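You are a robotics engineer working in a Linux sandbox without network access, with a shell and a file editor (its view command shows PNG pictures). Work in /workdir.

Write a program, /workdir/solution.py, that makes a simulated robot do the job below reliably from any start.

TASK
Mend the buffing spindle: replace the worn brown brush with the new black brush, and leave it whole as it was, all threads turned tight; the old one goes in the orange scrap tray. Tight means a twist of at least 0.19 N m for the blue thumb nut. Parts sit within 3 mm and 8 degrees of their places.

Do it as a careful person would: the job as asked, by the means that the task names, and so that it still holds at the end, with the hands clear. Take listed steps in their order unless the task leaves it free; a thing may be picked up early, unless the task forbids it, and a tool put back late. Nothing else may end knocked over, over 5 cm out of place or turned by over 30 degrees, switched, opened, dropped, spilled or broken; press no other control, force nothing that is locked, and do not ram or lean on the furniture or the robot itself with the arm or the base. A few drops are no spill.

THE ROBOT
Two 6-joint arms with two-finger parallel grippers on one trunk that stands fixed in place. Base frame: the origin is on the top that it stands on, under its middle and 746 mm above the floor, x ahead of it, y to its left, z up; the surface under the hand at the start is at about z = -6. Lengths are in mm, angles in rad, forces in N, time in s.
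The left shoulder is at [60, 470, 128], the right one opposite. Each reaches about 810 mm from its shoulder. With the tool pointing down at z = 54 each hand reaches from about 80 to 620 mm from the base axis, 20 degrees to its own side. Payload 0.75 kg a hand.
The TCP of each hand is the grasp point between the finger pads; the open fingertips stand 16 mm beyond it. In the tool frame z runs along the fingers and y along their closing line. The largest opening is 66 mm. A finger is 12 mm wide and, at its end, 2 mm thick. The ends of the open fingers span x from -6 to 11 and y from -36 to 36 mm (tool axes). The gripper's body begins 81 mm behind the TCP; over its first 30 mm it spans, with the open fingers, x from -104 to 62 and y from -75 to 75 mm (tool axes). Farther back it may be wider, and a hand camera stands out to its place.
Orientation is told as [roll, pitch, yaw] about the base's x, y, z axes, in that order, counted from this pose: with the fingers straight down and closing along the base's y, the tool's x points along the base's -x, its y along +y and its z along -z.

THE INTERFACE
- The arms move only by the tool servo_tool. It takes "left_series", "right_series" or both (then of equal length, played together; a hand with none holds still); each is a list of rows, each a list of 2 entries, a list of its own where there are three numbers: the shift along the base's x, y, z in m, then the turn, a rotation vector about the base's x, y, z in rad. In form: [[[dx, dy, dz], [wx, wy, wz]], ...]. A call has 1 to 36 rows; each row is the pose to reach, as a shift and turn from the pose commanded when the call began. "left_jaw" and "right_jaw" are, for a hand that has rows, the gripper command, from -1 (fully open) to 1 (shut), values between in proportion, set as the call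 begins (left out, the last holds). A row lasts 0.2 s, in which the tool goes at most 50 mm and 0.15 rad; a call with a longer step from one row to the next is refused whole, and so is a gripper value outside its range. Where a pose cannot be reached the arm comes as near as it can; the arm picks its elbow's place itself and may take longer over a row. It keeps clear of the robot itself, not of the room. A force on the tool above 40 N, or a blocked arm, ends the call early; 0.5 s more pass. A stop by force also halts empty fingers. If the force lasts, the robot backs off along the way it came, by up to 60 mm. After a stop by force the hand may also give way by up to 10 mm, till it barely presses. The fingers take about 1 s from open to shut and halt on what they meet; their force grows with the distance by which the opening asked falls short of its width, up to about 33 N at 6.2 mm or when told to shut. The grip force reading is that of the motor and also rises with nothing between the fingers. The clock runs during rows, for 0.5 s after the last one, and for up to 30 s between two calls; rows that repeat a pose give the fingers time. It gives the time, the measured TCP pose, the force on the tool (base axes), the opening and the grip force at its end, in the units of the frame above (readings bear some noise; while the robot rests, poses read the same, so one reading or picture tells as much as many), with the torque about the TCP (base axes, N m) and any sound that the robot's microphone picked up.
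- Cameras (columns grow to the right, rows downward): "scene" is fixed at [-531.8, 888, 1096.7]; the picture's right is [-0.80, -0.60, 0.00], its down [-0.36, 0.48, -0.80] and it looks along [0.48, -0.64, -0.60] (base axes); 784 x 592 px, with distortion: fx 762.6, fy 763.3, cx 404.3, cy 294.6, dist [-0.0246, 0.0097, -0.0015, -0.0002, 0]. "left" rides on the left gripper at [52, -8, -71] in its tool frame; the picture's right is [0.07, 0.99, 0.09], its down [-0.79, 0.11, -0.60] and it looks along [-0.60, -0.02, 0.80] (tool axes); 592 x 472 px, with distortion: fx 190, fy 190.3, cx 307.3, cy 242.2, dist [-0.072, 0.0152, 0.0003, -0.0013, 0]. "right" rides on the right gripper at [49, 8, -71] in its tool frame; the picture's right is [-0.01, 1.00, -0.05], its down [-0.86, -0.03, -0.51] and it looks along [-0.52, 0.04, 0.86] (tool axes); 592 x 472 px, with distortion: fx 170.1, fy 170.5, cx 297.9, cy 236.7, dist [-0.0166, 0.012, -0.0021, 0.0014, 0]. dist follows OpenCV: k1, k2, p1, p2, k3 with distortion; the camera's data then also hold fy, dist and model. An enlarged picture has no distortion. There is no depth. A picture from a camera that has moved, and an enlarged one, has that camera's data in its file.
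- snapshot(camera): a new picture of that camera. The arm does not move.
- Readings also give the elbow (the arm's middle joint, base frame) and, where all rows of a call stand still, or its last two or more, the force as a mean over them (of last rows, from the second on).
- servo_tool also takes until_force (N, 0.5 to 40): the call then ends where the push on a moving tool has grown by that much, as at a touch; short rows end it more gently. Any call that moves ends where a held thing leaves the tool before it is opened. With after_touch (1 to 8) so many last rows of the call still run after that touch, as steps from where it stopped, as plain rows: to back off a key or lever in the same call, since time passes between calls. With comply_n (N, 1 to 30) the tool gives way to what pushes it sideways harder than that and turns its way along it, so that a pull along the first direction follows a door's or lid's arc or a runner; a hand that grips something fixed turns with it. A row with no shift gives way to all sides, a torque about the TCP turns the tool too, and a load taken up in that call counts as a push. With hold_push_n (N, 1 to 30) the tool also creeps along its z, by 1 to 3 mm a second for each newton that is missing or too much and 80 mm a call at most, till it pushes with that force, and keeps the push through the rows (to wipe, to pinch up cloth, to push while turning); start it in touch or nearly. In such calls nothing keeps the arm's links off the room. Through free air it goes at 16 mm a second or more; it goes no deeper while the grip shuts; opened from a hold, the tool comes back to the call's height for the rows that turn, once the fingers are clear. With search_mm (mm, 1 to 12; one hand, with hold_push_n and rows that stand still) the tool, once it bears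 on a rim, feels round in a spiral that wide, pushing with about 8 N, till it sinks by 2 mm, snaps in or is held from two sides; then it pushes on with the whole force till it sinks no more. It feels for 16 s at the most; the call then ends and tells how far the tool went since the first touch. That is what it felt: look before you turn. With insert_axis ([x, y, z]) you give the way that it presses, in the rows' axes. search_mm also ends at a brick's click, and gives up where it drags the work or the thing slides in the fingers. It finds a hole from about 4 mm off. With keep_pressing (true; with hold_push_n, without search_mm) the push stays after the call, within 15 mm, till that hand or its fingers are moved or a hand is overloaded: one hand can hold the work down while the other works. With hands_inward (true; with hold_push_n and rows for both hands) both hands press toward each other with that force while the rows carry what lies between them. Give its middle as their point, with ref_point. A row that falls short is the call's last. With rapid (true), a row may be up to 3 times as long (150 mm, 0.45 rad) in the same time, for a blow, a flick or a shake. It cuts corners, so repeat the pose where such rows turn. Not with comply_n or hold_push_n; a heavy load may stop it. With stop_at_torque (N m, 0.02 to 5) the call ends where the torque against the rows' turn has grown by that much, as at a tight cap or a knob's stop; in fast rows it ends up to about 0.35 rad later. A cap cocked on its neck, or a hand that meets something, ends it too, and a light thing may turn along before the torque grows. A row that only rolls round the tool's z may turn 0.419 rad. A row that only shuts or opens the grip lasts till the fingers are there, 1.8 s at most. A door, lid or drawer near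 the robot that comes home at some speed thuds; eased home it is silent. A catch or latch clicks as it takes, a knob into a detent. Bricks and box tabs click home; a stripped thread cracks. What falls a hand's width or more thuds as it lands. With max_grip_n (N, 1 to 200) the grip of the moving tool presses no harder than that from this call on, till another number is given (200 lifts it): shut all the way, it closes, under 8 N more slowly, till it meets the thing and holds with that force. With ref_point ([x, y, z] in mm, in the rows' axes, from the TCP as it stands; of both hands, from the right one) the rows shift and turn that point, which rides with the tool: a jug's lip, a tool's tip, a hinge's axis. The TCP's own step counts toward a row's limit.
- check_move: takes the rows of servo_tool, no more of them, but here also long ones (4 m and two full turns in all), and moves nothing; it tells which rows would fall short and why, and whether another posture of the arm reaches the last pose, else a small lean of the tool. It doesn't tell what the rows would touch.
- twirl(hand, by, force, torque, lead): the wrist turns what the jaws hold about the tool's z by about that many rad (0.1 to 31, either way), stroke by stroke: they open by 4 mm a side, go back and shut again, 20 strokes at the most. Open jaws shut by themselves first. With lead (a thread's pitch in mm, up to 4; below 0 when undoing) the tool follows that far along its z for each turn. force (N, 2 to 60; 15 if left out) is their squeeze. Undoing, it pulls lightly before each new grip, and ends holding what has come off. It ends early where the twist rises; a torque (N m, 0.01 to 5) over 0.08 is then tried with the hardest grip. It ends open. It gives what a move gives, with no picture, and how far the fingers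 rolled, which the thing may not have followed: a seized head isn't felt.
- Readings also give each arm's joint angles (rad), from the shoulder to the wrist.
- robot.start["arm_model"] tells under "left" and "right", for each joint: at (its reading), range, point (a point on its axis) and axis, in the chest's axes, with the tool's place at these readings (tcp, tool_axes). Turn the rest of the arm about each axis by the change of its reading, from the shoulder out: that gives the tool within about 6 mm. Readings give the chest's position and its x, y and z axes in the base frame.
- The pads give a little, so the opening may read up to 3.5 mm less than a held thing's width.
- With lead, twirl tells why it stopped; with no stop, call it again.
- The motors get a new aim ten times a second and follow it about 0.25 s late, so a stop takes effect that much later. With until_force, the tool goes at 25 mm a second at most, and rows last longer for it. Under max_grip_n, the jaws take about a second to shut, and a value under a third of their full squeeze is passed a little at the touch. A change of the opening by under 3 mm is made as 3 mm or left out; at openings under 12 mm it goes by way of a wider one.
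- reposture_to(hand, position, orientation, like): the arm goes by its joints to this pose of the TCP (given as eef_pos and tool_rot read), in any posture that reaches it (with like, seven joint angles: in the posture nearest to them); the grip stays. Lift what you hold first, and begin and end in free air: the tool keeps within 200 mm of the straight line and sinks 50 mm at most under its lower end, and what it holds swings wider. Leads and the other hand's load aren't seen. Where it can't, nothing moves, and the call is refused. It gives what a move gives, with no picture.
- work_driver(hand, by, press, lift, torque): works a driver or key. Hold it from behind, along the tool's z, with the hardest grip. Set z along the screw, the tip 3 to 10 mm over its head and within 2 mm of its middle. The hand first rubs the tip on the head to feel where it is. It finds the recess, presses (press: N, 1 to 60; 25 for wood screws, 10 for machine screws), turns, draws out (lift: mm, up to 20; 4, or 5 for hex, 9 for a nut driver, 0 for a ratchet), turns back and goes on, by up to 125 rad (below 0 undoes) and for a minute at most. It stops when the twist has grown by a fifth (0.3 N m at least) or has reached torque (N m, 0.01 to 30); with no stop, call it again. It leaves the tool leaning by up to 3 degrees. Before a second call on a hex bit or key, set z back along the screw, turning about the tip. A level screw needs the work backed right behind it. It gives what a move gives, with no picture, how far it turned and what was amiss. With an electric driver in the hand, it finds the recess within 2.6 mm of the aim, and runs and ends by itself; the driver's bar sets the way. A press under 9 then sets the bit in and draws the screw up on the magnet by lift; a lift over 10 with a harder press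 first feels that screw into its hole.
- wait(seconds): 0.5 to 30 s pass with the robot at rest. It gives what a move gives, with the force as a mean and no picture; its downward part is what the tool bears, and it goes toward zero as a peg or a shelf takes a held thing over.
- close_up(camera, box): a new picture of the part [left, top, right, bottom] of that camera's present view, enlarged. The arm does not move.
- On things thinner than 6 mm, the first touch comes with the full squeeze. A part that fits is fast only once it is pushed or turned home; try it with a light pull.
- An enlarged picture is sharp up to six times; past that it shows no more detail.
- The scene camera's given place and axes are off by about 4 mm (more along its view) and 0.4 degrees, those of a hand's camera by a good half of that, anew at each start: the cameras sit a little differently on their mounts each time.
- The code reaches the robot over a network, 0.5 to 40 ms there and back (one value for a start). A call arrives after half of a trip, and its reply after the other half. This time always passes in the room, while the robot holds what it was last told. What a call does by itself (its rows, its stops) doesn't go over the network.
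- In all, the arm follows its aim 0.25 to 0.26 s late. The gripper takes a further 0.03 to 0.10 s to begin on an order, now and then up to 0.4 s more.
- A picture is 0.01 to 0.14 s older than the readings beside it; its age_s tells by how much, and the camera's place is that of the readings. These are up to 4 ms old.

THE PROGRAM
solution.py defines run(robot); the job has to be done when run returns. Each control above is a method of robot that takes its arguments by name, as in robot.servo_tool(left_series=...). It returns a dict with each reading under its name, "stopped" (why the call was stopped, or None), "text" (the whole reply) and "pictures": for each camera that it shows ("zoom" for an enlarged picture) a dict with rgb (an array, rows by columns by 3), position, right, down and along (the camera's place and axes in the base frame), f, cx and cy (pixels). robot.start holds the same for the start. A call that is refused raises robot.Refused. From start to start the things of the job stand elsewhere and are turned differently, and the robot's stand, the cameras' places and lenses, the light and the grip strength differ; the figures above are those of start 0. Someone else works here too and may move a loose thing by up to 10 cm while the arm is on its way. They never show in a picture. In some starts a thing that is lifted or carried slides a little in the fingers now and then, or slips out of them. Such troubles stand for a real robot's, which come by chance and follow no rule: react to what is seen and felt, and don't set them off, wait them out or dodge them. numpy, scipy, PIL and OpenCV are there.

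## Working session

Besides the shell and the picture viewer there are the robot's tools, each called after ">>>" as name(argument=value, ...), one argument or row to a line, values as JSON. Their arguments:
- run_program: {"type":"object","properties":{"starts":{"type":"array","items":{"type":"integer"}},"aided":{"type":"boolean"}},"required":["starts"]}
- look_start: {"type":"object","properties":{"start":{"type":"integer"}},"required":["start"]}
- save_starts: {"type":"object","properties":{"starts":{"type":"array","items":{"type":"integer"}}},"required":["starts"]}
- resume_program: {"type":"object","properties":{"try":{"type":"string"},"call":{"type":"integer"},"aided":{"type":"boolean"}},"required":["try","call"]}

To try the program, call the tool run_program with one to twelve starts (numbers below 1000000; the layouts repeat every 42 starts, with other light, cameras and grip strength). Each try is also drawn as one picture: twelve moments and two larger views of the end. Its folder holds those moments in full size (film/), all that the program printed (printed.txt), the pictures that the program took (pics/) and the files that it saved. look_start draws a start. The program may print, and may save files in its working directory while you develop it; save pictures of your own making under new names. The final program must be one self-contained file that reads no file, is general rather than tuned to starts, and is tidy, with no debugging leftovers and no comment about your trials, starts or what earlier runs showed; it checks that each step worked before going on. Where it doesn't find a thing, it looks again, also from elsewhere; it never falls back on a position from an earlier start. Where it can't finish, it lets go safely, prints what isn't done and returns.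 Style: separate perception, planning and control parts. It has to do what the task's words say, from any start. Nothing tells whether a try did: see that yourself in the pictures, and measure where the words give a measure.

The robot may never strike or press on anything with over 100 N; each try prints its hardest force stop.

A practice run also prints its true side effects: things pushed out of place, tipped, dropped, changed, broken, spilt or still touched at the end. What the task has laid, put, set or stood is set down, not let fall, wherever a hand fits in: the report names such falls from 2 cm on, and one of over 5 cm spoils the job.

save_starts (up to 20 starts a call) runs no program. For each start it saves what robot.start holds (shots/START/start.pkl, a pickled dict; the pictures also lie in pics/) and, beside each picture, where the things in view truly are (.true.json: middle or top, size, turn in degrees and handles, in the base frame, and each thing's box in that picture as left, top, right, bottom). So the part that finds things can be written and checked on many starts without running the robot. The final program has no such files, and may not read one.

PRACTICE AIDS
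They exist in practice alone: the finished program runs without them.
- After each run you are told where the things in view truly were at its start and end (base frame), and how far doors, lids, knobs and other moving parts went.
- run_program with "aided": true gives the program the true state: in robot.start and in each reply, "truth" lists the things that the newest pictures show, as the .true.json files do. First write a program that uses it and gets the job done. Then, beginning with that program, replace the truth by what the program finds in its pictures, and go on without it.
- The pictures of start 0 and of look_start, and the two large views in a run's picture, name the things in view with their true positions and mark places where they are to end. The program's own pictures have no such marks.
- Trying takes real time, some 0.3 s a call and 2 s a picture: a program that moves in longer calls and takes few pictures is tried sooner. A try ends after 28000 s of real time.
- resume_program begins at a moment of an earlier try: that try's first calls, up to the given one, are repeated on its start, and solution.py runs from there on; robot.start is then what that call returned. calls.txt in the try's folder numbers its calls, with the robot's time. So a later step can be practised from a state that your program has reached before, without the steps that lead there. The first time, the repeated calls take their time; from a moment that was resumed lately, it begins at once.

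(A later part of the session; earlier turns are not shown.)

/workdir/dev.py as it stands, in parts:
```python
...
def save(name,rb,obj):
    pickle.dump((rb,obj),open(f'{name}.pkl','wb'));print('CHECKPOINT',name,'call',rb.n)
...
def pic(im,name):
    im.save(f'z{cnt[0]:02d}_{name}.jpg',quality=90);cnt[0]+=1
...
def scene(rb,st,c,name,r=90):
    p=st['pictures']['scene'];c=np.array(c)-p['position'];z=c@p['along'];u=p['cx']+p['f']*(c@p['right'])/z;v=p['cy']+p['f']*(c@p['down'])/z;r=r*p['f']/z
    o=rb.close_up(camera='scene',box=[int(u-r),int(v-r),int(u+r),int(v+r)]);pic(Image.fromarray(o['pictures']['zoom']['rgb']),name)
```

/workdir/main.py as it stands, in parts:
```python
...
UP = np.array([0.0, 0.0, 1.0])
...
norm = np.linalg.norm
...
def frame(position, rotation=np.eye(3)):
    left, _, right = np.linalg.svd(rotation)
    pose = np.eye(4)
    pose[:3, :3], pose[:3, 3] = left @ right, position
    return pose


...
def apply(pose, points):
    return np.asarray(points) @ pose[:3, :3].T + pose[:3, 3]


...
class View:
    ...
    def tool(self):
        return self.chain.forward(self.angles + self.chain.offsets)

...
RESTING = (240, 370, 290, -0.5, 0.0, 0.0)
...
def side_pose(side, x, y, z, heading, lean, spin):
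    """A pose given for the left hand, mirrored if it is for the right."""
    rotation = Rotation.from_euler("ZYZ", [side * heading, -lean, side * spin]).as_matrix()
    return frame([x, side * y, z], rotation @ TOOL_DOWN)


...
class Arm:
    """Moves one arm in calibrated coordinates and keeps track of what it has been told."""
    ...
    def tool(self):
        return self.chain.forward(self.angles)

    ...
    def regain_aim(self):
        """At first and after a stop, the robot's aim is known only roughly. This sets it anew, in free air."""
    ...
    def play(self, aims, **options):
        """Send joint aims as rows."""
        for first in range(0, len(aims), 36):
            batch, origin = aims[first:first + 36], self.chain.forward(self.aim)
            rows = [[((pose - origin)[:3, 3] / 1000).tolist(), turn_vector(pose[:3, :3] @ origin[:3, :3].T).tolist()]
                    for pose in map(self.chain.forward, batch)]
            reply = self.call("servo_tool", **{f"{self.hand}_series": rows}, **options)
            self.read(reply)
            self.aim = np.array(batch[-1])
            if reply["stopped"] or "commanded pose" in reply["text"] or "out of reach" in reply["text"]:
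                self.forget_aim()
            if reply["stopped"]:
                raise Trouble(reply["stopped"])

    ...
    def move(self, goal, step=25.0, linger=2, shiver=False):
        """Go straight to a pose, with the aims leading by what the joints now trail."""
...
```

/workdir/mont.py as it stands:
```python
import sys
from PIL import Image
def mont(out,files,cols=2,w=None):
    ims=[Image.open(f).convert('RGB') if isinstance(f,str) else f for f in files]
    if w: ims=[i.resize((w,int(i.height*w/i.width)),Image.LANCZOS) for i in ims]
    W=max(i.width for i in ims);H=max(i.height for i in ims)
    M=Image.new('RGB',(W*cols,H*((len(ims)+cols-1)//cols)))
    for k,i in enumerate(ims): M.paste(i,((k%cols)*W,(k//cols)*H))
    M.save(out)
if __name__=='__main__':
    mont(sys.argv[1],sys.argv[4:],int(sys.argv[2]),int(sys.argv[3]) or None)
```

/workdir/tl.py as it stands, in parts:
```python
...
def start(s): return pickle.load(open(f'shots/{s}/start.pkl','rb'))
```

>>> run_program(
  starts=[145,146,147,148,149,150,151,152,153,154,155,156],
)

```text
start 145: the program ran to its end; ended at 788 s after 500 calls; force stops 0; side effects: none; picture: runs/044_start145/film.png
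truly, at the start (base frame, mm): buffing spindle middle [278.0, 125.0, 64.0], turned 173.0 degrees; cotton buffing wheel middle [278.0, 125.0, 35.0], turned 173.0 degrees; new black brush middle [267.0, 351.0, 23.0], turned -114.0 degrees; clamp flange middle [278.0, 125.0, 111.0], turned 173.0 degrees; blue thumb nut middle [278.0, 125.0, 126.0], turned 173.0 degrees; worn brown brush middle [278.0, 125.0, 82.0], turned 173.0 degrees; scrap top [411.0, -119.0, -4.0], turned -92.0 degrees; orange scrap tray middle [411.0, -119.0, 8.0], turned -92.0 degrees; brush board middle [321.0, 335.0, 3.0], turned -76.0 degrees; leaflet middle [585.0, 174.0, 125.0], turned -79.0 degrees; red plug middle [249.0, -375.0, -2.0], turned -86.0 degrees
truly, at the end (base frame, mm): buffing spindle middle [278.0, 125.0, 64.0], turned 174.0 degrees; cotton buffing wheel middle [278.0, 125.0, 35.0], turned 173.0 degrees; new black brush middle [278.0, 125.0, 82.0], turned -142.0 degrees; clamp flange middle [344.0, 194.0, -1.0], turned -163.0 degrees; blue thumb nut middle [126.0, 189.0, 0.0], turned 48.0 degrees; worn brown brush middle [414.0, -118.0, 18.0], turned 127.0 degrees; scrap top [411.0, -119.0, -4.0], turned -92.0 degrees; red plug middle [249.0, -375.0, -2.0], turned -86.0 degrees; brush board middle [321.0, 335.0, 3.0], turned -76.0 degrees; red plug middle [275.0, -478.0, -2.0], turned -57.0 degrees; red lead middle [347.0, -395.0, -5.0]; white lead middle [252.0, 622.0, -5.0]; white plug middle [155.0, 648.0, -2.0], turned -128.0 degrees; white plug middle [176.0, 665.0, -2.0], turned -102.0 degrees; orange scrap tray middle [411.0, -119.0, 8.0], turned -92.0 degrees; leaflet middle [585.0, 174.0, 125.0], turned -79.0 degrees
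Trouble in mounting the flange: the flange isn't where it was
Trouble in mounting the flange: the fingers didn't get round the flange
Trouble in mounting the flange: the fingers didn't get round the flange
Trouble in mounting the flange: the fingers didn't get round the flange
Trouble in mounting the flange: the fingers didn't get round the flange
Not done: mounting the flange; mounting the nut; tightening the nut

start 146: the program ran to its end; ended at 872 s after 607 calls; force stops 0; side effects: none; picture: runs/044_start146/film.png
truly, at the start (base frame, mm): buffing spindle middle [219.0, 54.0, 68.0], turned -58.0 degrees; cotton buffing wheel middle [219.0, 54.0, 40.0], turned -58.0 degrees; new black brush middle [380.0, 287.0, 27.0], turned 11.0 degrees; clamp flange middle [219.0, 54.0, 116.0], turned -58.0 degrees; blue thumb nut middle [219.0, 54.0, 131.0], turned -58.0 degrees; worn brown brush middle [219.0, 54.0, 87.0], turned -58.0 degrees; scrap top [294.0, -118.0, 1.0], turned -94.0 degrees; orange scrap tray middle [294.0, -118.0, 13.0], turned -94.0 degrees; brush board middle [340.0, 309.0, 8.0], turned -80.0 degrees; leaflet middle [589.0, 122.0, 129.0], turned -91.0 degrees; red plug middle [230.0, -415.0, 2.0], turned 173.0 degrees
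truly, at the end (base frame, mm): buffing spindle middle [220.0, 52.0, 68.0], turned -58.0 degrees; cotton buffing wheel middle [220.0, 52.0, 40.0], turned -58.0 degrees; new black brush middle [220.0, 52.0, 87.0], turned -30.0 degrees; clamp flange middle [220.0, 52.0, 116.0], turned -50.0 degrees; blue thumb nut middle [220.0, 52.0, 131.0], turned 84.0 degrees; worn brown brush middle [298.0, -113.0, 23.0], turned -73.0 degrees; red plug middle [230.0, -415.0, 2.0], turned 173.0 degrees; brush board middle [340.0, 309.0, 8.0], turned -80.0 degrees; red lead middle [300.0, -489.0, -1.0]; red plug middle [195.0, -509.0, 2.0], turned -97.0 degrees; white plug middle [250.0, 576.0, 2.0], turned -124.0 degrees; white plug middle [238.0, 592.0, 2.0], turned 143.0 degrees; orange scrap tray middle [294.0, -117.0, 13.0], turned -94.0 degrees; white lead middle [331.0, 616.0, -1.0]
The spindle is mended, with the nut tightened to 0.37 N m.

start 147: the program ran to its end; ended at 908 s after 660 calls; force stops 0; side effects: none; picture: runs/044_start147/film.png
truly, at the start (base frame, mm): buffing spindle middle [256.0, -16.0, 63.0], turned -128.0 degrees; cotton buffing wheel middle [256.0, -16.0, 35.0], turned -128.0 degrees; new black brush middle [301.0, 215.0, 23.0], turned -112.0 degrees; clamp flange middle [256.0, -16.0, 109.0], turned -128.0 degrees; blue thumb nut middle [256.0, -16.0, 124.0], turned 0.0 degrees; worn brown brush middle [256.0, -16.0, 81.0], turned -128.0 degrees; scrap top [361.0, -247.0, -2.0], turned -92.0 degrees; orange scrap tray middle [361.0, -247.0, 9.0], turned -92.0 degrees; brush board middle [353.0, 239.0, 4.0], turned -70.0 degrees; red lead middle [352.0, -454.0, -4.0]; leaflet middle [605.0, -47.0, 126.0],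 turned -89.0 degrees; red plug middle [245.0, -516.0, 0.0], turned 131.0 degrees
truly, at the end (base frame, mm): buffing spindle middle [254.0, -19.0, 63.0], turned -128.0 degrees; cotton buffing wheel middle [254.0, -19.0, 35.0], turned -128.0 degrees; new black brush middle [254.0, -19.0, 81.0], turned -141.0 degrees; clamp flange middle [255.0, -18.0, 109.0], turned -137.0 degrees; blue thumb nut middle [254.0, -19.0, 124.0], turned -37.0 degrees; worn brown brush middle [363.0, -245.0, 19.0], turned -155.0 degrees; scrap top [361.0, -247.0, -2.0], turned -92.0 degrees; red lead middle [352.0, -454.0, -4.0]; red plug middle [245.0, -516.0, 0.0], turned 131.0 degrees; white plug middle [191.0, 524.0, 0.0], turned -61.0 degrees; brush board middle [354.0, 239.0, 4.0], turned -70.0 degrees; orange scrap tray middle [361.0, -247.0, 9.0], turned -92.0 degrees; white plug middle [176.0, 552.0, 0.0], turned -171.0 degrees; red plug middle [363.0, -543.0, 0.0], turned 174.0 degrees; white lead middle [266.0, 583.0, -4.0]
The spindle is mended, with the nut tightened to 0.38 N m.

start 148: the program ran to its end; ended at 880 s after 607 calls; force stops 0; side effects: none; picture: runs/044_start148/film.png
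truly, at the start (base frame, mm): buffing spindle middle [274.0, 82.0, 73.0], turned -76.0 degrees; cotton buffing wheel middle [274.0, 82.0, 43.0], turned -76.0 degrees; new black brush middle [419.0, 320.0, 30.0], turned -13.0 degrees; clamp flange middle [274.0, 82.0, 122.0], turned -76.0 degrees; blue thumb nut middle [274.0, 82.0, 138.0], turned 63.0 degrees; worn brown brush middle [274.0, 82.0, 92.0], turned -76.0 degrees; scrap top [296.0, -166.0, 3.0], turned -70.0 degrees; orange scrap tray middle [296.0, -166.0, 13.0], turned -70.0 degrees; brush board middle [366.0, 305.0, 10.0], turned -101.0 degrees; leaflet middle [581.0, -38.0, 131.0], turned -98.0 degrees; white plug middle [273.0, 544.0, 5.0], turned -78.0 degrees
truly, at the end (base frame, mm): buffing spindle middle [274.0, 82.0, 73.0], turned -75.0 degrees; cotton buffing wheel middle [274.0, 82.0, 43.0], turned -75.0 degrees; new black brush middle [274.0, 81.0, 92.0], turned -62.0 degrees; clamp flange middle [274.0, 82.0, 122.0], turned -85.0 degrees; blue thumb nut middle [274.0, 82.0, 138.0], turned -15.0 degrees; worn brown brush middle [300.0, -165.0, 25.0], turned -128.0 degrees; scrap top [296.0, -166.0, 3.0], turned -70.0 degrees; red lead middle [282.0, -499.0, 1.0]; red plug middle [219.0, -512.0, 6.0], turned 128.0 degrees; brush board middle [365.0, 305.0, 10.0], turned -101.0 degrees; red plug middle [181.0, -524.0, 5.0], turned -59.0 degrees; white plug middle [273.0, 544.0, 5.0], turned -78.0 degrees; orange scrap tray middle [296.0, -166.0, 13.0], turned -70.0 degrees; white plug middle [220.0, 606.0, 5.0], turned 130.0 degrees; white lead middle [325.0, 625.0, 1.0]
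The spindle is mended, with the nut tightened to 0.35 N m.

start 149: the program ran to its end; ended at 946 s after 636 calls; force stops 0; side effects: none; picture: runs/044_start149/film.png
truly, at the start (base frame, mm): buffing spindle middle [391.0, 98.0, 61.0], turned -131.0 degrees; cotton buffing wheel middle [391.0, 98.0, 33.0], turned -131.0 degrees; steel spacer middle [391.0, 98.0, 52.0], turned -131.0 degrees; new black brush middle [285.0, 265.0, 21.0], turned 15.0 degrees; clamp flange middle [391.0, 98.0, 108.0], turned -131.0 degrees; blue thumb nut middle [391.0, 98.0, 123.0], turned -131.0 degrees; worn brown brush middle [391.0, 98.0, 80.0], turned -131.0 degrees; scrap top [354.0, -147.0, -6.0], turned -91.0 degrees; orange scrap tray middle [354.0, -147.0, 5.0], turned -91.0 degrees; brush board middle [335.0, 321.0, 1.0], turned -91.0 degrees; leaflet middle [614.0, 70.0, 123.0], turned -90.0 degrees; white plug middle [264.0, 526.0, -4.0], turned -57.0 degrees
truly, at the end (base frame, mm): buffing spindle middle [391.0, 99.0, 61.0], turned -127.0 degrees; cotton buffing wheel middle [391.0, 99.0, 33.0], turned -127.0 degrees; steel spacer middle [391.0, 99.0, 52.0], turned -126.0 degrees; new black brush middle [391.0, 99.0, 80.0], turned 25.0 degrees; clamp flange middle [391.0, 100.0, 108.0], turned -112.0 degrees; blue thumb nut middle [391.0, 99.0, 123.0], turned 89.0 degrees; worn brown brush middle [353.0, -147.0, 16.0], turned -170.0 degrees; scrap top [355.0, -147.0, -6.0], turned -91.0 degrees; red plug middle [291.0, -450.0, -4.0], turned 77.0 degrees; brush board middle [335.0, 321.0, 1.0], turned -91.0 degrees; red plug middle [243.0, -511.0, -4.0], turned -104.0 degrees; white plug middle [264.0, 526.0, -4.0], turned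 -57.0 degrees; red lead middle [354.0, -512.0, -7.0]; white plug middle [224.0, 590.0, -4.0], turned 99.0 degrees; orange scrap tray middle [355.0, -147.0, 5.0], turned -91.0 degrees; white lead middle [322.0, 606.0, -7.0]
The spindle is mended, with the nut tightened to 0.38 N m.

start 150: the program ran to its end; ended at 932 s after 650 calls; force stops 0; side effects: none; picture: runs/044_start150/film.png
truly, at the start (base frame, mm): buffing spindle middle [353.0, -23.0, 69.0], turned -64.0 degrees; cotton buffing wheel middle [353.0, -23.0, 41.0], turned -64.0 degrees; new black brush middle [415.0, 161.0, 29.0], turned -39.0 degrees; clamp flange middle [353.0, -23.0, 115.0], turned -64.0 degrees; blue thumb nut middle [353.0, -23.0, 132.0], turned 52.0 degrees; worn brown brush middle [353.0, -23.0, 87.0], turned -64.0 degrees; scrap top [343.0, -322.0, 3.0], turned -54.0 degrees; brush board middle [359.0, 176.0, 10.0], turned -82.0 degrees; leaflet middle [593.0, 0.0, 132.0], turned -92.0 degrees; orange scrap tray middle [343.0, -322.0, 13.0], turned -54.0 degrees
truly, at the end (base frame, mm): buffing spindle middle [350.0, -26.0, 69.0], turned -62.0 degrees; cotton buffing wheel middle [350.0, -26.0, 41.0], turned -62.0 degrees; new black brush middle [350.0, -26.0, 87.0], turned -57.0 degrees; clamp flange middle [350.0, -26.0, 115.0], turned -54.0 degrees; blue thumb nut middle [350.0, -26.0, 130.0], turned -178.0 degrees; worn brown brush middle [347.0, -321.0, 25.0], turned -82.0 degrees; scrap top [343.0, -322.0, 3.0], turned -54.0 degrees; white plug middle [227.0, 442.0, 5.0], turned -90.0 degrees; orange scrap tray middle [343.0, -322.0, 13.0], turned -54.0 degrees; white lead middle [333.0, 470.0, 2.0]; white plug middle [260.0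, 526.0, 5.0], turned -90.0 degrees; red plug middle [169.0, -582.0, 5.0], turned 105.0 degrees; brush board middle [359.0, 176.0, 10.0], turned -82.0 degrees; red lead middle [271.0, -589.0, 2.0]; red plug middle [198.0, -652.0, 5.0], turned -95.0 degrees
The spindle is mended, with the nut tightened to 0.36 N m.

start 151: the program ran to its end; ended at 897 s after 624 calls; force stops 0; side effects: none; picture: runs/044_start151/film.png
truly, at the start (base frame, mm): buffing spindle middle [329.0, -65.0, 69.0], turned -74.0 degrees; cotton buffing wheel middle [329.0, -65.0, 40.0], turned -74.0 degrees; new black brush middle [361.0, 119.0, 27.0], turned -19.0 degrees; clamp flange middle [329.0, -65.0, 118.0], turned -74.0 degrees; blue thumb nut middle [329.0, -65.0, 135.0], turned 146.0 degrees; worn brown brush middle [329.0, -65.0, 89.0], turned -74.0 degrees; scrap top [367.0, -252.0, -1.0], turned -101.0 degrees; brush board middle [322.0, 146.0, 7.0], turned -104.0 degrees; leaflet middle [579.0, -128.0, 128.0], turned -85.0 degrees; orange scrap tray middle [367.0, -252.0, 10.0], turned -101.0 degrees; red plug middle [210.0, -505.0, 1.0], turned 159.0 degrees
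truly, at the end (base frame, mm): buffing spindle middle [327.0, -66.0, 69.0], turned -73.0 degrees; cotton buffing wheel middle [327.0, -66.0, 40.0], turned -73.0 degrees; new black brush middle [328.0, -66.0, 89.0], turned -58.0 degrees; clamp flange middle [327.0, -66.0, 118.0], turned -71.0 degrees; blue thumb nut middle [327.0, -66.0, 134.0], turned -148.0 degrees; worn brown brush middle [373.0, -250.0, 22.0], turned -96.0 degrees; scrap top [367.0, -252.0, -1.0], turned -101.0 degrees; red plug middle [210.0, -505.0, 1.0], turned 159.0 degrees; white lead middle [321.0, 499.0, -2.0]; orange scrap tray middle [367.0, -252.0, 10.0], turned -101.0 degrees; red lead middle [276.0, -583.0, -2.0]; brush board middle [322.0, 146.0, 7.0], turned -104.0 degrees; red plug middle [168.0, -610.0, 1.0], turned -92.0 degrees
The spindle is mended, with the nut tightened to 0.34 N m.

start 152: the program ran to its end; ended at 997 s after 695 calls; force stops 0; side effects: none; picture: runs/044_start152/film.png
truly, at the start (base frame, mm): buffing spindle middle [396.0, 124.0, 67.0], turned -62.0 degrees; cotton buffing wheel middle [396.0, 124.0, 40.0], turned -62.0 degrees; new black brush middle [365.0, 380.0, 19.0], turned -63.0 degrees; clamp flange middle [396.0, 124.0, 114.0], turned -62.0 degrees; blue thumb nut middle [396.0, 124.0, 129.0], turned -62.0 degrees; worn brown brush middle [396.0, 124.0, 86.0], turned -62.0 degrees; scrap top [322.0, -131.0, 2.0], turned -49.0 degrees; brush board middle [308.0, 255.0, 8.0], turned -72.0 degrees; orange scrap tray middle [322.0, -131.0, 14.0], turned -49.0 degrees; leaflet middle [603.0, 135.0, 130.0], turned -86.0 degrees
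truly, at the end (base frame, mm): buffing spindle middle [395.0, 128.0, 67.0], turned -57.0 degrees; cotton buffing wheel middle [395.0, 128.0, 40.0], turned -56.0 degrees; new black brush middle [395.0, 128.0, 86.0], turned -104.0 degrees; clamp flange middle [395.0, 128.0, 114.0], turned -63.0 degrees; blue thumb nut middle [395.0, 128.0, 129.0], turned -3.0 degrees; worn brown brush middle [323.0, -125.0, 23.0], turned -105.0 degrees; scrap top [322.0, -131.0, 2.0], turned -49.0 degrees; red plug middle [226.0, -455.0, 3.0], turned -48.0 degrees; red lead middle [311.0, -408.0, 0.0]; red plug middle [264.0, -492.0, 3.0], turned -135.0 degrees; brush board middle [308.0, 255.0, 8.0], turned -72.0 degrees; white plug middle [256.0, 587.0, 3.0], turned -68.0 degrees; orange scrap tray middle [322.0, -131.0, 14.0], turned -49.0 degrees; white plug middle [230.0, 684.0, 3.0], turned -91.0 degrees; white lead middle [327.0, 669.0, 0.0]
The spindle is mended, with the nut tightened to 0.35 N m.

start 153: the program ran to its end; ended at 878 s after 590 calls; force stops 0; side effects: none; picture: runs/044_start153/film.png
truly, at the start (base frame, mm): buffing spindle middle [286.0, 69.0, 66.0], turned -112.0 degrees; cotton buffing wheel middle [286.0, 69.0, 37.0], turned -112.0 degrees; steel spacer middle [286.0, 69.0, 57.0], turned -112.0 degrees; new black brush middle [431.0, 281.0, 25.0], turned 34.0 degrees; clamp flange middle [286.0, 69.0, 113.0], turned -112.0 degrees; blue thumb nut middle [286.0, 69.0, 129.0], turned -138.0 degrees; worn brown brush middle [286.0, 69.0, 84.0], turned -112.0 degrees; scrap top [354.0, -237.0, -2.0], turned -100.0 degrees; orange scrap tray middle [354.0, -237.0, 9.0], turned -100.0 degrees; brush board middle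 [385.0, 284.0, 6.0], turned -85.0 degrees; leaflet middle [620.0, 114.0, 127.0], turned -90.0 degrees; red plug middle [279.0, -474.0, 0.0], turned 27.0 degrees
truly, at the end (base frame, mm): buffing spindle middle [286.0, 68.0, 66.0], turned -111.0 degrees; cotton buffing wheel middle [287.0, 68.0, 37.0], turned -111.0 degrees; steel spacer middle [287.0, 69.0, 57.0], turned -111.0 degrees; new black brush middle [287.0, 68.0, 84.0], turned 2.0 degrees; clamp flange middle [287.0, 68.0, 113.0], turned -111.0 degrees; blue thumb nut middle [286.0, 68.0, 128.0], turned -157.0 degrees; worn brown brush middle [358.0, -236.0, 20.0], turned -161.0 degrees; scrap top [354.0, -237.0, -2.0], turned -100.0 degrees; red plug middle [279.0, -474.0, 0.0], turned 27.0 degrees; red plug middle [214.0, -530.0, 0.0], turned 37.0 degrees; orange scrap tray middle [354.0, -237.0, 9.0], turned -100.0 degrees; white lead middle [308.0, 517.0, -3.0]; brush board middle [385.0, 284.0, 6.0], turned -85.0 degrees; red lead middle [308.0, -570.0, -5.0]; white plug middle [220.0, 585.0, 0.0], turned -141.0 degrees; white plug middle [306.0, 610.0, 0.0], turned 28.0 degrees
The spindle is mended, with the nut tightened to 0.35 N m.

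start 154: the program ran to its end; ended at 959 s after 645 calls; force stops 0; side effects: none; picture: runs/044_start154/film.png
truly, at the start (base frame, mm): buffing spindle middle [361.0, 68.0, 66.0], turned -59.0 degrees; cotton buffing wheel middle [361.0, 68.0, 37.0], turned -59.0 degrees; new black brush middle [229.0, 247.0, 24.0], turned -99.0 degrees; clamp flange middle [361.0, 68.0, 115.0], turned -59.0 degrees; blue thumb nut middle [361.0, 68.0, 132.0], turned -128.0 degrees; worn brown brush middle [361.0, 68.0, 86.0], turned -59.0 degrees; scrap top [314.0, -146.0, -4.0], turned -80.0 degrees; orange scrap tray middle [314.0, -146.0, 8.0], turned -80.0 degrees; brush board middle [287.0, 238.0, 4.0], turned -85.0 degrees; leaflet middle [578.0, 40.0, 125.0], turned -84.0 degrees; red plug middle [210.0, -466.0, -2.0], turned -91.0 degrees
truly, at the end (base frame, mm): buffing spindle middle [360.0, 67.0, 66.0], turned -61.0 degrees; cotton buffing wheel middle [360.0, 67.0, 37.0], turned -60.0 degrees; new black brush middle [360.0, 68.0, 86.0], turned -97.0 degrees; clamp flange middle [360.0, 68.0, 115.0], turned -79.0 degrees; blue thumb nut middle [360.0, 67.0, 131.0], turned 68.0 degrees; worn brown brush middle [316.0, -140.0, 19.0], turned -96.0 degrees; scrap top [314.0, -146.0, -4.0], turned -80.0 degrees; red plug middle [210.0, -466.0, -2.0], turned -91.0 degrees; brush board middle [287.0, 238.0, 4.0], turned -85.0 degrees; red lead middle [301.0, -505.0, -5.0]; red plug middle [209.0, -563.0, -2.0], turned -80.0 degrees; orange scrap tray middle [314.0, -146.0, 8.0], turned -80.0 degrees; white lead middle [221.0, 600.0, -4.0]
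The spindle is mended, with the nut tightened to 0.37 N m.

start 155: the program ran to its end; ended at 916 s after 614 calls; force stops 0; side effects: none; picture: runs/044_start155/film.png
truly, at the start (base frame, mm): buffing spindle middle [346.0, 81.0, 71.0], turned -62.0 degrees; cotton buffing wheel middle [346.0, 81.0, 42.0], turned -62.0 degrees; steel spacer middle [346.0, 81.0, 62.0], turned -62.0 degrees; new black brush middle [405.0, 289.0, 29.0], turned -92.0 degrees; clamp flange middle [346.0, 81.0, 120.0], turned -62.0 degrees; blue thumb nut middle [346.0, 81.0, 137.0], turned -177.0 degrees; worn brown brush middle [346.0, 81.0, 91.0], turned -62.0 degrees; scrap top [367.0, -145.0, 2.0], turned -56.0 degrees; brush board middle [353.0, 275.0, 9.0], turned -81.0 degrees; orange scrap tray middle [367.0, -145.0, 14.0], turned -56.0 degrees; leaflet middle [606.0, -12.0, 130.0], turned -93.0 degrees
truly, at the end (base frame, mm): buffing spindle middle [348.0, 81.0, 71.0], turned -62.0 degrees; cotton buffing wheel middle [347.0, 81.0, 42.0], turned -62.0 degrees; new black brush middle [348.0, 80.0, 91.0], turned -119.0 degrees; clamp flange middle [348.0, 80.0, 120.0], turned -73.0 degrees; blue thumb nut middle [348.0, 81.0, 136.0], turned 68.0 degrees; worn brown brush middle [373.0, -141.0, 24.0], turned -110.0 degrees; scrap top [367.0, -145.0, 2.0], turned -56.0 degrees; red plug middle [267.0, -474.0, 3.0], turned -71.0 degrees; red lead middle [355.0, -445.0, 0.0]; red plug middle [287.0, -517.0, 3.0], turned -70.0 degrees; brush board middle [353.0, 275.0, 9.0], turned -81.0 degrees; white plug middle [276.0, 583.0, 3.0], turned -41.0 degrees; orange scrap tray middle [367.0, -145.0, 14.0], turned -56.0 degrees; white lead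 middle [266.0, 671.0, 0.0]
The spindle is mended, with the nut tightened to 0.34 N m.

start 156: the program ran to its end; ended at 917 s after 641 calls; force stops 0; side effects: none; picture: runs/044_start156/film.png
truly, at the start (base frame, mm): buffing spindle middle [258.0, 137.0, 73.0], turned -37.0 degrees; cotton buffing wheel middle [258.0, 137.0, 43.0], turned -37.0 degrees; new black brush middle [360.0, 330.0, 31.0], turned -23.0 degrees; clamp flange middle [258.0, 137.0, 122.0], turned -37.0 degrees; blue thumb nut middle [258.0, 137.0, 139.0], turned 11.0 degrees; worn brown brush middle [258.0, 137.0, 92.0], turned -37.0 degrees; scrap top [376.0, -114.0, 2.0], turned -52.0 degrees; brush board middle [331.0, 324.0, 10.0], turned -93.0 degrees; red plug middle [299.0, -494.0, 4.0], turned -64.0 degrees; red plug middle [243.0, -392.0, 4.0], turned 167.0 degrees; red lead middle [352.0, -401.0, 1.0]; leaflet middle [591.0, 160.0, 131.0], turned -85.0 degrees; white lead middle [240.0, 612.0, 1.0]
truly, at the end (base frame, mm): buffing spindle middle [258.0, 136.0, 73.0], turned -37.0 degrees; cotton buffing wheel middle [258.0, 136.0, 43.0], turned -37.0 degrees; new black brush middle [259.0, 136.0, 92.0], turned -56.0 degrees; clamp flange middle [258.0, 136.0, 122.0], turned -36.0 degrees; blue thumb nut middle [258.0, 136.0, 138.0], turned 51.0 degrees; worn brown brush middle [375.0, -113.0, 25.0], turned -72.0 degrees; scrap top [376.0, -114.0, 2.0], turned -52.0 degrees; red plug middle [243.0, -392.0, 4.0], turned 167.0 degrees; brush board middle [329.0, 324.0, 10.0], turned -93.0 degrees; red lead middle [352.0, -401.0, 1.0]; red plug middle [299.0, -494.0, 4.0], turned -64.0 degrees; white lead middle [240.0, 612.0, 1.0];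 white plug middle [125.0, 618.0, 4.0], turned -109.0 degrees; orange scrap tray middle [376.0, -114.0, 12.0], turned -52.0 degrees; white plug middle [193.0, 692.0, 4.0], turned 63.0 degrees
The spindle is mended, with the nut tightened to 0.33 N m.
```

View /workdir/runs/044_start145/film.png

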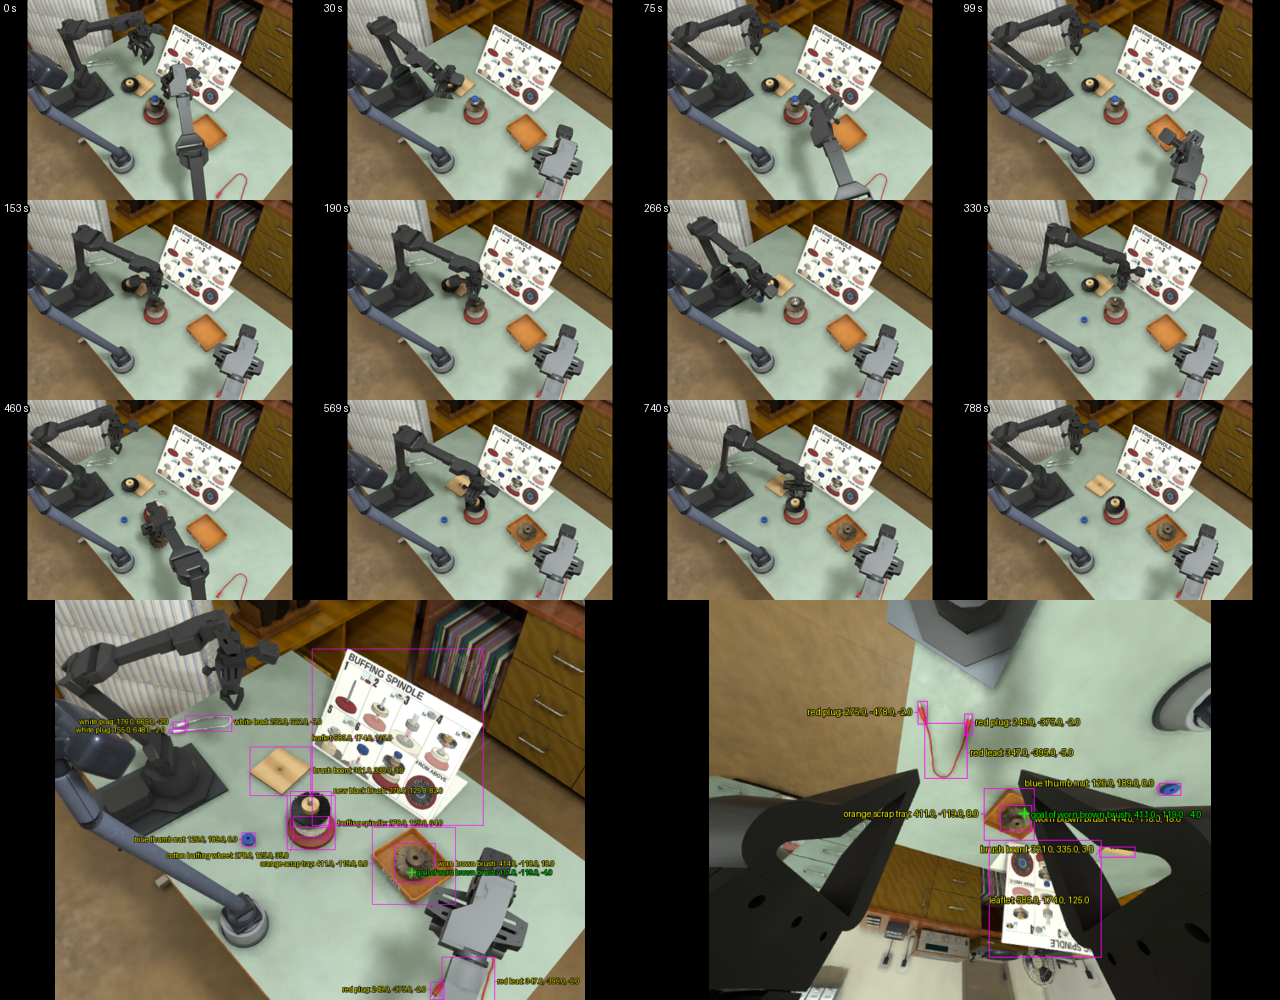

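```bash
cd /workdir; cat dev.py | head -60; cat stub.py rs.sh; sed -n 395,500p runs/044_start145/calls.txt | sed 's/servo_tool/S/; s/close_up/Z/; s/ s / /' | tr '\n' ';'
```

```text
import sys; sys.path.insert(0,'/workdir')
import main,pickle,os,time
from main import *
np.set_printoptions(precision=1,suppress=True,linewidth=200)
def TR(r): return {t['name']:t for t in r.get('truth',[])}
def tr(a,names=('nut','spindle')): return [(t['name'][-6:],t['centre'],t['yaw'],t['tilt']) for t in a.reply.get('truth',[]) if any(n in t['name'] for n in names)]
def show(a,tag,names=()):
    T=a.tool;r=a.reply
    print(tag,r['clock'],T[:3,3],'tilt',np.degrees(T[:2,2]),'q6 %.2f'%a.reading[5],'lag',((a.reading-a.aim)*1000).round().astype(int),'F',a.force,'Mz',a.moment[2],'w',a.width,r[a.hand+'_grasp_force'],r.get('stopped') or '',*[l for l in r['text'].split('\n') if not l.startswith(('left_','right_','clock','chest','left joints','right joints','stop'))],*tr(a,names))
from PIL import Image
from mont import mont
def draw(v,shape,size,pose,txt=''):
    im=v.rgb.copy()
    for u in v.project(apply(pose,visible_rims(v,shape,size,pose)[0])): cv2.circle(im,tuple(np.round(u*16).astype(int).tolist()),24,(255,0,0),-1,cv2.LINE_AA,4)
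    cv2.putText(im,txt,(5,30),0,0.9,(255,0,255),2)
    return Image.fromarray(im)
class Counted:
    """Robot proxy that counts calls and is left out of pickles."""
    def __init__(s,r,n=0): s.__dict__.update(r=r,n=n)
    def __getattr__(s,k):
        if k.startswith('__') or 'r' not in s.__dict__: raise AttributeError(k)
        f=getattr(s.r,k)
        if k in('start','Refused'): return f
        def g(**a): s.n+=1;return f(**a)
        return g
    def __getstate__(s): return dict(n=s.n)
def save(name,rb,obj):
    pickle.dump((rb,obj),open(f'{name}.pkl','wb'));print('CHECKPOINT',name,'call',rb.n)
def load(robot,path):
    rb,obj=pickle.load(open(f'/workdir/runs/{path}.pkl','rb'));rb.__dict__['r']=robot;return rb,obj
def quiet(): sys.stdout=open('out.txt','w',buffering=1)
cnt=[0]
def pic(im,name):
    im.save(f'z{cnt[0]:02d}_{name}.jpg',quality=90);cnt[0]+=1
def setup(robot):
    rb=Counted(robot)
    arms=[Arm(rb,h) for h in('left','right')];views=[]
    arms[1].move(side_pose(-1,*RESTING))
    for a in arms:
        for p in SURVEY:
            a.move(side_pose(a.side,*p),35,linger=3);views.append(a.look())
        a.move(side_pose(a.side,*RESTING),35);show(a,'rest')
    print(calibrate([a.chain for a in arms],views)*1000)
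    e,cov,cnt=calibrate.dbg;k=np.r_[[1000]*6,1,1,1,[1000]*3];print(e[:24].reshape(2,12)*k,cnt)
    return rb,arms,views
def locate3(a,shape,size,p,name,lean=0.01):
    O=[];P=[];V=[]
    for q6 in(-2.1,0,2.1):
        a.roll(q6);v=a.look_at(p,35);pose,q=fit_rims(v,shape,size,frame(p),15,lean);O.append(v.camera[:3,3]);P.append(pose[:3,3]);V.append(v)
    pic(draw(v,shape,size,pose),name)
    O=np.array(O);P=np.array(P);d=norm(P-O,axis=1);c=meeting_point(O,(P-O)/d[:,None])
    print('  ',name,c,'err',c-p,'scale',(norm(c-O,axis=1)/d*100),'miss',norm(np.cross(c-O,(P-O)/d[:,None]),axis=1),q)
    pickle.dump(V,open(f'v_{name}.pkl','wb'))
    return c
def scene(rb,st,c,name,r=90):
    p=st['pictures']['scene'];c=np.array(c)-p['position'];z=c@p['along'];u=p['cx']+p['f']*(c@p['right'])/z;v=p['cy']+p['f']*(c@p['down'])/z;r=r*p['f']/z
    o=rb.close_up(camera='scene',box=[int(u-r),int(v-r),int(u+r),int(v+r)]);pic(Image.fromarray(o['pictures']['zoom']['rgb']),name)
import sys; sys.path.insert(0,"/workdir")
import trial
def run(robot): trial.go(robot)
#!/bin/sh
printf 'import sys; sys.path.insert(0,"/workdir")\nimport trial\ndef run(robot): %s\n' "$1" > /workdir/solution.py
395 620.8 S;396 622.8 S;397 624.1 S;398 624.1 Z;399 627.2 S;400 628.5 S;401 630.5 S;402 630.5 snapshot;403 632.1 S;404 632.1 Z;405 636.3 S;406 636.3 Z;407 640.8 S;408 640.8 Z;409 642.5 S;410 643.6 S;411 645.0 S;412 645.0 Z;413 647.2 S;414 647.2 Z;415 648.7 S;416 650.0 S;417 656.1 S;418 658.2 S;419 660.4 S;420 660.4 Z;421 663.2 S;422 665.8 S;423 667.1 S;424 671.0 S;425 672.5 S;426 673.2 S;427 674.8 S;428 675.9 S;429 677.2 S;430 677.2 Z;431 679.5 S;432 679.5 Z;433 680.9 S;434 681.6 S;435 683.0 S;436 684.1 S;437 685.4 S;438 685.4 Z;439 687.7 S;440 687.7 Z;441 689.1 S;442 690.5 S;443 696.6 S;444 698.7 S;445 698.7 Z;446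 701.5 S;447 704.1 S;448 705.4 S;449 709.3 S;450 710.8 S;451 711.5 S;452 713.0 S;453 714.1 S;454 715.4 S;455 715.4 Z;456 717.7 S;457 717.7 Z;458 719.1 S;459 719.9 S;460 721.2 S;461 722.3 S;462 723.6 S;463 723.6 Z;464 726.1 S;465 726.1 Z;466 727.5 S;467 728.9 S;468 735.0 S;469 737.1 S;470 737.1 Z;471 740.0 S;472 742.5 S;473 743.8 S;474 747.8 S;475 749.3 S;476 750.6 S;477 751.7 S;478 753.0 S;479 753.0 Z;480 755.3 S;481 755.3 Z;482 756.7 S;483 757.5 S;484 758.8 S;485 759.9 S;486 761.2 S;487 761.2 Z;488 763.5 S;489 763.5 Z;490 765.0 S;491 766.3 S;492 772.4 S;493 772.5 Z;494 775.5 S;495 778.0 S;496 779.3 S;497 783.3 S;498 784.8 S;499 785.5 S;500 788.4 S;
```

```bash
cd /workdir; cat > solution.py <<'E'
import sys; sys.path.insert(0,"/workdir")
from dev import *
def run(robot):
    r=robot.start
    print({k:r[k] for k in r if k.startswith('left_') and 'joint' not in k})
    s=robot.snapshot(camera='scene')
    print([(t['name'],t['centre'],t['tilt'],t['size']) for t in s['truth'] if 'spind' in t['name'] or 'flange' in t['name']])
    scene(robot,s,[310,160,110],'a',170)
    v=robot.snapshot(camera='left');pic(Image.fromarray(v['pictures']['left']['rgb']),'l')
E
```

```text
(no output)
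```

>>> resume_program(
  try="044_start145",
  call=422,
  aided=true,
)

```text
start 145: the program ran to its end; ended at 666 s after 3 calls; force stops 0; side effects: bs brush is still touched; picture: runs/045_start145/film.png
truly, at the start (base frame, mm): buffing spindle middle [278.0, 125.0, 64.0], turned 173.0 degrees; cotton buffing wheel middle [278.0, 125.0, 35.0], turned 173.0 degrees; new black brush middle [267.0, 351.0, 23.0], turned -114.0 degrees; clamp flange middle [278.0, 125.0, 111.0], turned 173.0 degrees; blue thumb nut middle [278.0, 125.0, 126.0], turned 173.0 degrees; worn brown brush middle [278.0, 125.0, 82.0], turned 173.0 degrees; scrap top [411.0, -119.0, -4.0], turned -92.0 degrees; orange scrap tray middle [411.0, -119.0, 8.0], turned -92.0 degrees; brush board middle [321.0, 335.0, 3.0], turned -76.0 degrees; leaflet middle [585.0, 174.0, 125.0], turned -79.0 degrees; red plug middle [249.0, -375.0, -2.0], turned -86.0 degrees
truly, at the end (base frame, mm): buffing spindle middle [278.0, 125.0, 64.0], turned 174.0 degrees; cotton buffing wheel middle [278.0, 125.0, 35.0], turned 174.0 degrees; new black brush middle [278.0, 125.0, 83.0], turned -142.0 degrees; clamp flange middle [344.0, 195.0, -1.0], turned -163.0 degrees; blue thumb nut middle [126.0, 189.0, 0.0], turned 48.0 degrees; worn brown brush middle [414.0, -118.0, 18.0], turned 127.0 degrees; scrap top [411.0, -119.0, -4.0], turned -92.0 degrees; brush board middle [321.0, 335.0, 3.0], turned -76.0 degrees; leaflet middle [585.0, 174.0, 125.0], turned -79.0 degrees; red plug middle [249.0, -375.0, -2.0], turned -86.0 degrees; orange scrap tray middle [411.0, -119.0, 8.0], turned -92.0 degrees; red plug middle [275.0, -478.0, -2.0], turned -57.0 degrees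; red lead middle [347.0, -395.0, -5.0]; white lead middle [252.0, 622.0, -5.0]
{'left_eef_pos': [345.9, 189.6, 17.3], 'left_tool_rot': [-0.03, -0.043, 0.794], 'left_wrist_force': [-0.8, 1.7, 14.2], 'left_moment': [-0.68, 0.5, -0.1], 'left_width': 35.6, 'left_grasp_force': 0.0, 'left_elbow': [165.8, 360.8, 392.9]}
[('buffing spindle', [278.0, 125.0, 64.0], 0, [125.0, 125.0, 143.0]), ('clamp flange', [344.0, 195.0, -1.0], 0, [42.0, 42.0, 13.0])]
```

```bash
cd /workdir; cp final_v1.py solution.py; python3 - <<'E'
from PIL import Image
import glob
fs=sorted(glob.glob('runs/045_start145/z*.jpg'))
W=Image.new('RGB',(1300,540))
W.paste(Image.open(fs[0]).resize((715,540)),(0,0));W.paste(Image.open(fs[1]).resize((585,466)),(715,0));W.save('v/z.png')
E
```

```text
(no output)
```

View /workdir/v/z.png

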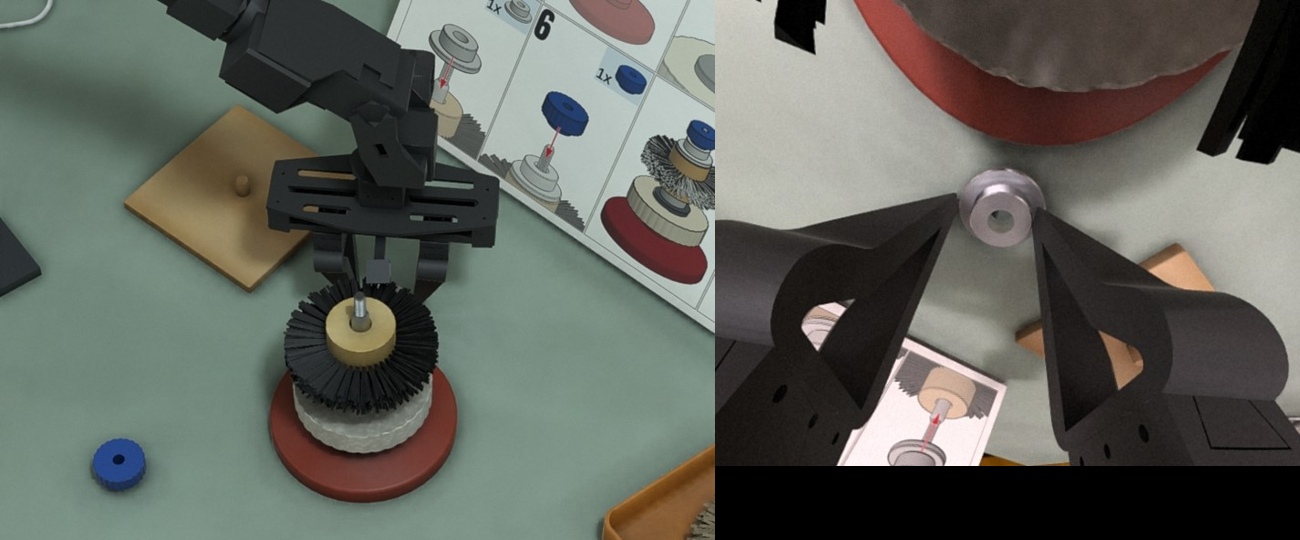

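```bash
cd /workdir; cat > solution.py <<'E'
import sys; sys.path.insert(0,"/workdir")
from dev import *
def run(robot):
    a=Arm(robot,'left');a.regain_aim();b=Arm(robot,'right');b.regain_aim();b.move(side_pose(-1,*RESTING))
    p=robot.start['pictures']['scene'];c=np.array([270,150,300.])
    d=c-p['position'];d/=norm(d);print(p['position'],d)
    s=np.cross(d,UP);s/=norm(s);z=np.cross(d,s);z*=-np.sign(z[2])
    for k,y in enumerate((d,s)):
        R=np.c_[np.cross(y,z),y,z]
        if (R[:,0]@a.tool[:3,0])<0: R=R*[-1,-1,1]
        a.move(frame(c,R),linger=6);T=a.tool;print(T)
        m=apply(T,-70*UP);cc=m-p['position'];zz=cc@p['along'];u=p['cx']+p['f']*(cc@p['right'])/zz;v=p['cy']+p['f']*(cc@p['down'])/zz;r=140*p['f']/zz
        o=robot.close_up(camera='scene',box=[int(u-r),int(v-r*.755),int(u+r),int(v+r*.755)])['pictures']['zoom']
        im=o['rgb'].copy()
        for i in range(-100,101,20):
            for j in range(-160,21,20):
                q=apply(T,np.array([i*(k==0),i*(k==1),j],float))-o['position'];w=q@o['along']
                cv2.circle(im,(int(o['cx']+o['f']*(q@o['right'])/w),int(o['cy']+o['f']*(q@o['down'])/w)),2,(255,0,0) if i and j else (255,255,0),-1)
        pic(Image.fromarray(im),'g')
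E
```

```text
(no output)
```

>>> run_program(
  starts=[19],
  aided=true,
)

```text
start 19: the program ran to its end; ended at 15 s after 7 calls; force stops 0; side effects: none; picture: runs/046_start19/film.png
truly, at the start (base frame, mm): buffing spindle middle [278.0, 125.0, 64.0], turned 173.0 degrees; cotton buffing wheel middle [278.0, 125.0, 35.0], turned 173.0 degrees; new black brush middle [267.0, 351.0, 23.0], turned -114.0 degrees; clamp flange middle [278.0, 125.0, 111.0], turned 173.0 degrees; blue thumb nut middle [278.0, 125.0, 126.0], turned 173.0 degrees; worn brown brush middle [278.0, 125.0, 82.0], turned 173.0 degrees; scrap top [411.0, -119.0, -4.0], turned -92.0 degrees; orange scrap tray middle [411.0, -119.0, 8.0], turned -92.0 degrees; brush board middle [321.0, 335.0, 3.0], turned -76.0 degrees; leaflet middle [585.0, 174.0, 125.0], turned -79.0 degrees; red plug middle [249.0, -375.0, -2.0], turned -86.0 degrees; red lead middle [347.0, -395.0, -5.0]; white lead middle [252.0, 622.0, -5.0]
truly, at the end (base frame, mm): buffing spindle middle [278.0, 125.0, 64.0], turned 173.0 degrees; cotton buffing wheel middle [278.0, 125.0, 35.0], turned 173.0 degrees; new black brush middle [267.0, 351.0, 23.0], turned -114.0 degrees; clamp flange middle [278.0, 125.0, 111.0], turned 173.0 degrees; blue thumb nut middle [278.0, 125.0, 126.0], turned 173.0 degrees; worn brown brush middle [278.0, 125.0, 82.0], turned 173.0 degrees; scrap top [411.0, -119.0, -4.0], turned -92.0 degrees; red plug middle [249.0, -375.0, -2.0], turned -86.0 degrees; red plug middle [275.0, -478.0, -2.0], turned -57.0 degrees; red lead middle [347.0, -395.0, -5.0]; brush board middle [321.0, 335.0, 3.0], turned -76.0 degrees; leaflet middle [585.0, 174.0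, 125.0], turned -79.0 degrees; orange scrap tray middle [411.0, -119.0, 8.0], turned -92.0 degrees
[ -211.  -1059.6  1145.6] [ 0.3  0.8 -0.5]
[[ -0.9   0.3  -0.2 271.9]
 [  0.4   0.8  -0.5 149.9]
 [  0.   -0.5  -0.8 295.6]
 [  0.    0.    0.    1. ]]
[[ -0.3  -0.9  -0.2 270.8]
 [ -0.8   0.4  -0.5 148.4]
 [  0.5   0.   -0.8 294.5]
 [  0.    0.    0.    1. ]]
```

```bash
cd /workdir; cp final_v1.py solution.py; python3 - <<'E'
from PIL import Image
import glob
fs=sorted(glob.glob('runs/046_start19/z*.jpg'))
W=Image.new('RGB',(1400,529))
W.paste(Image.open(fs[0]).resize((700,529)),(0,0));W.paste(Image.open(fs[1]).resize((700,529)),(700,0));W.save('v/z.png')
E
```

```text
(no output)
```

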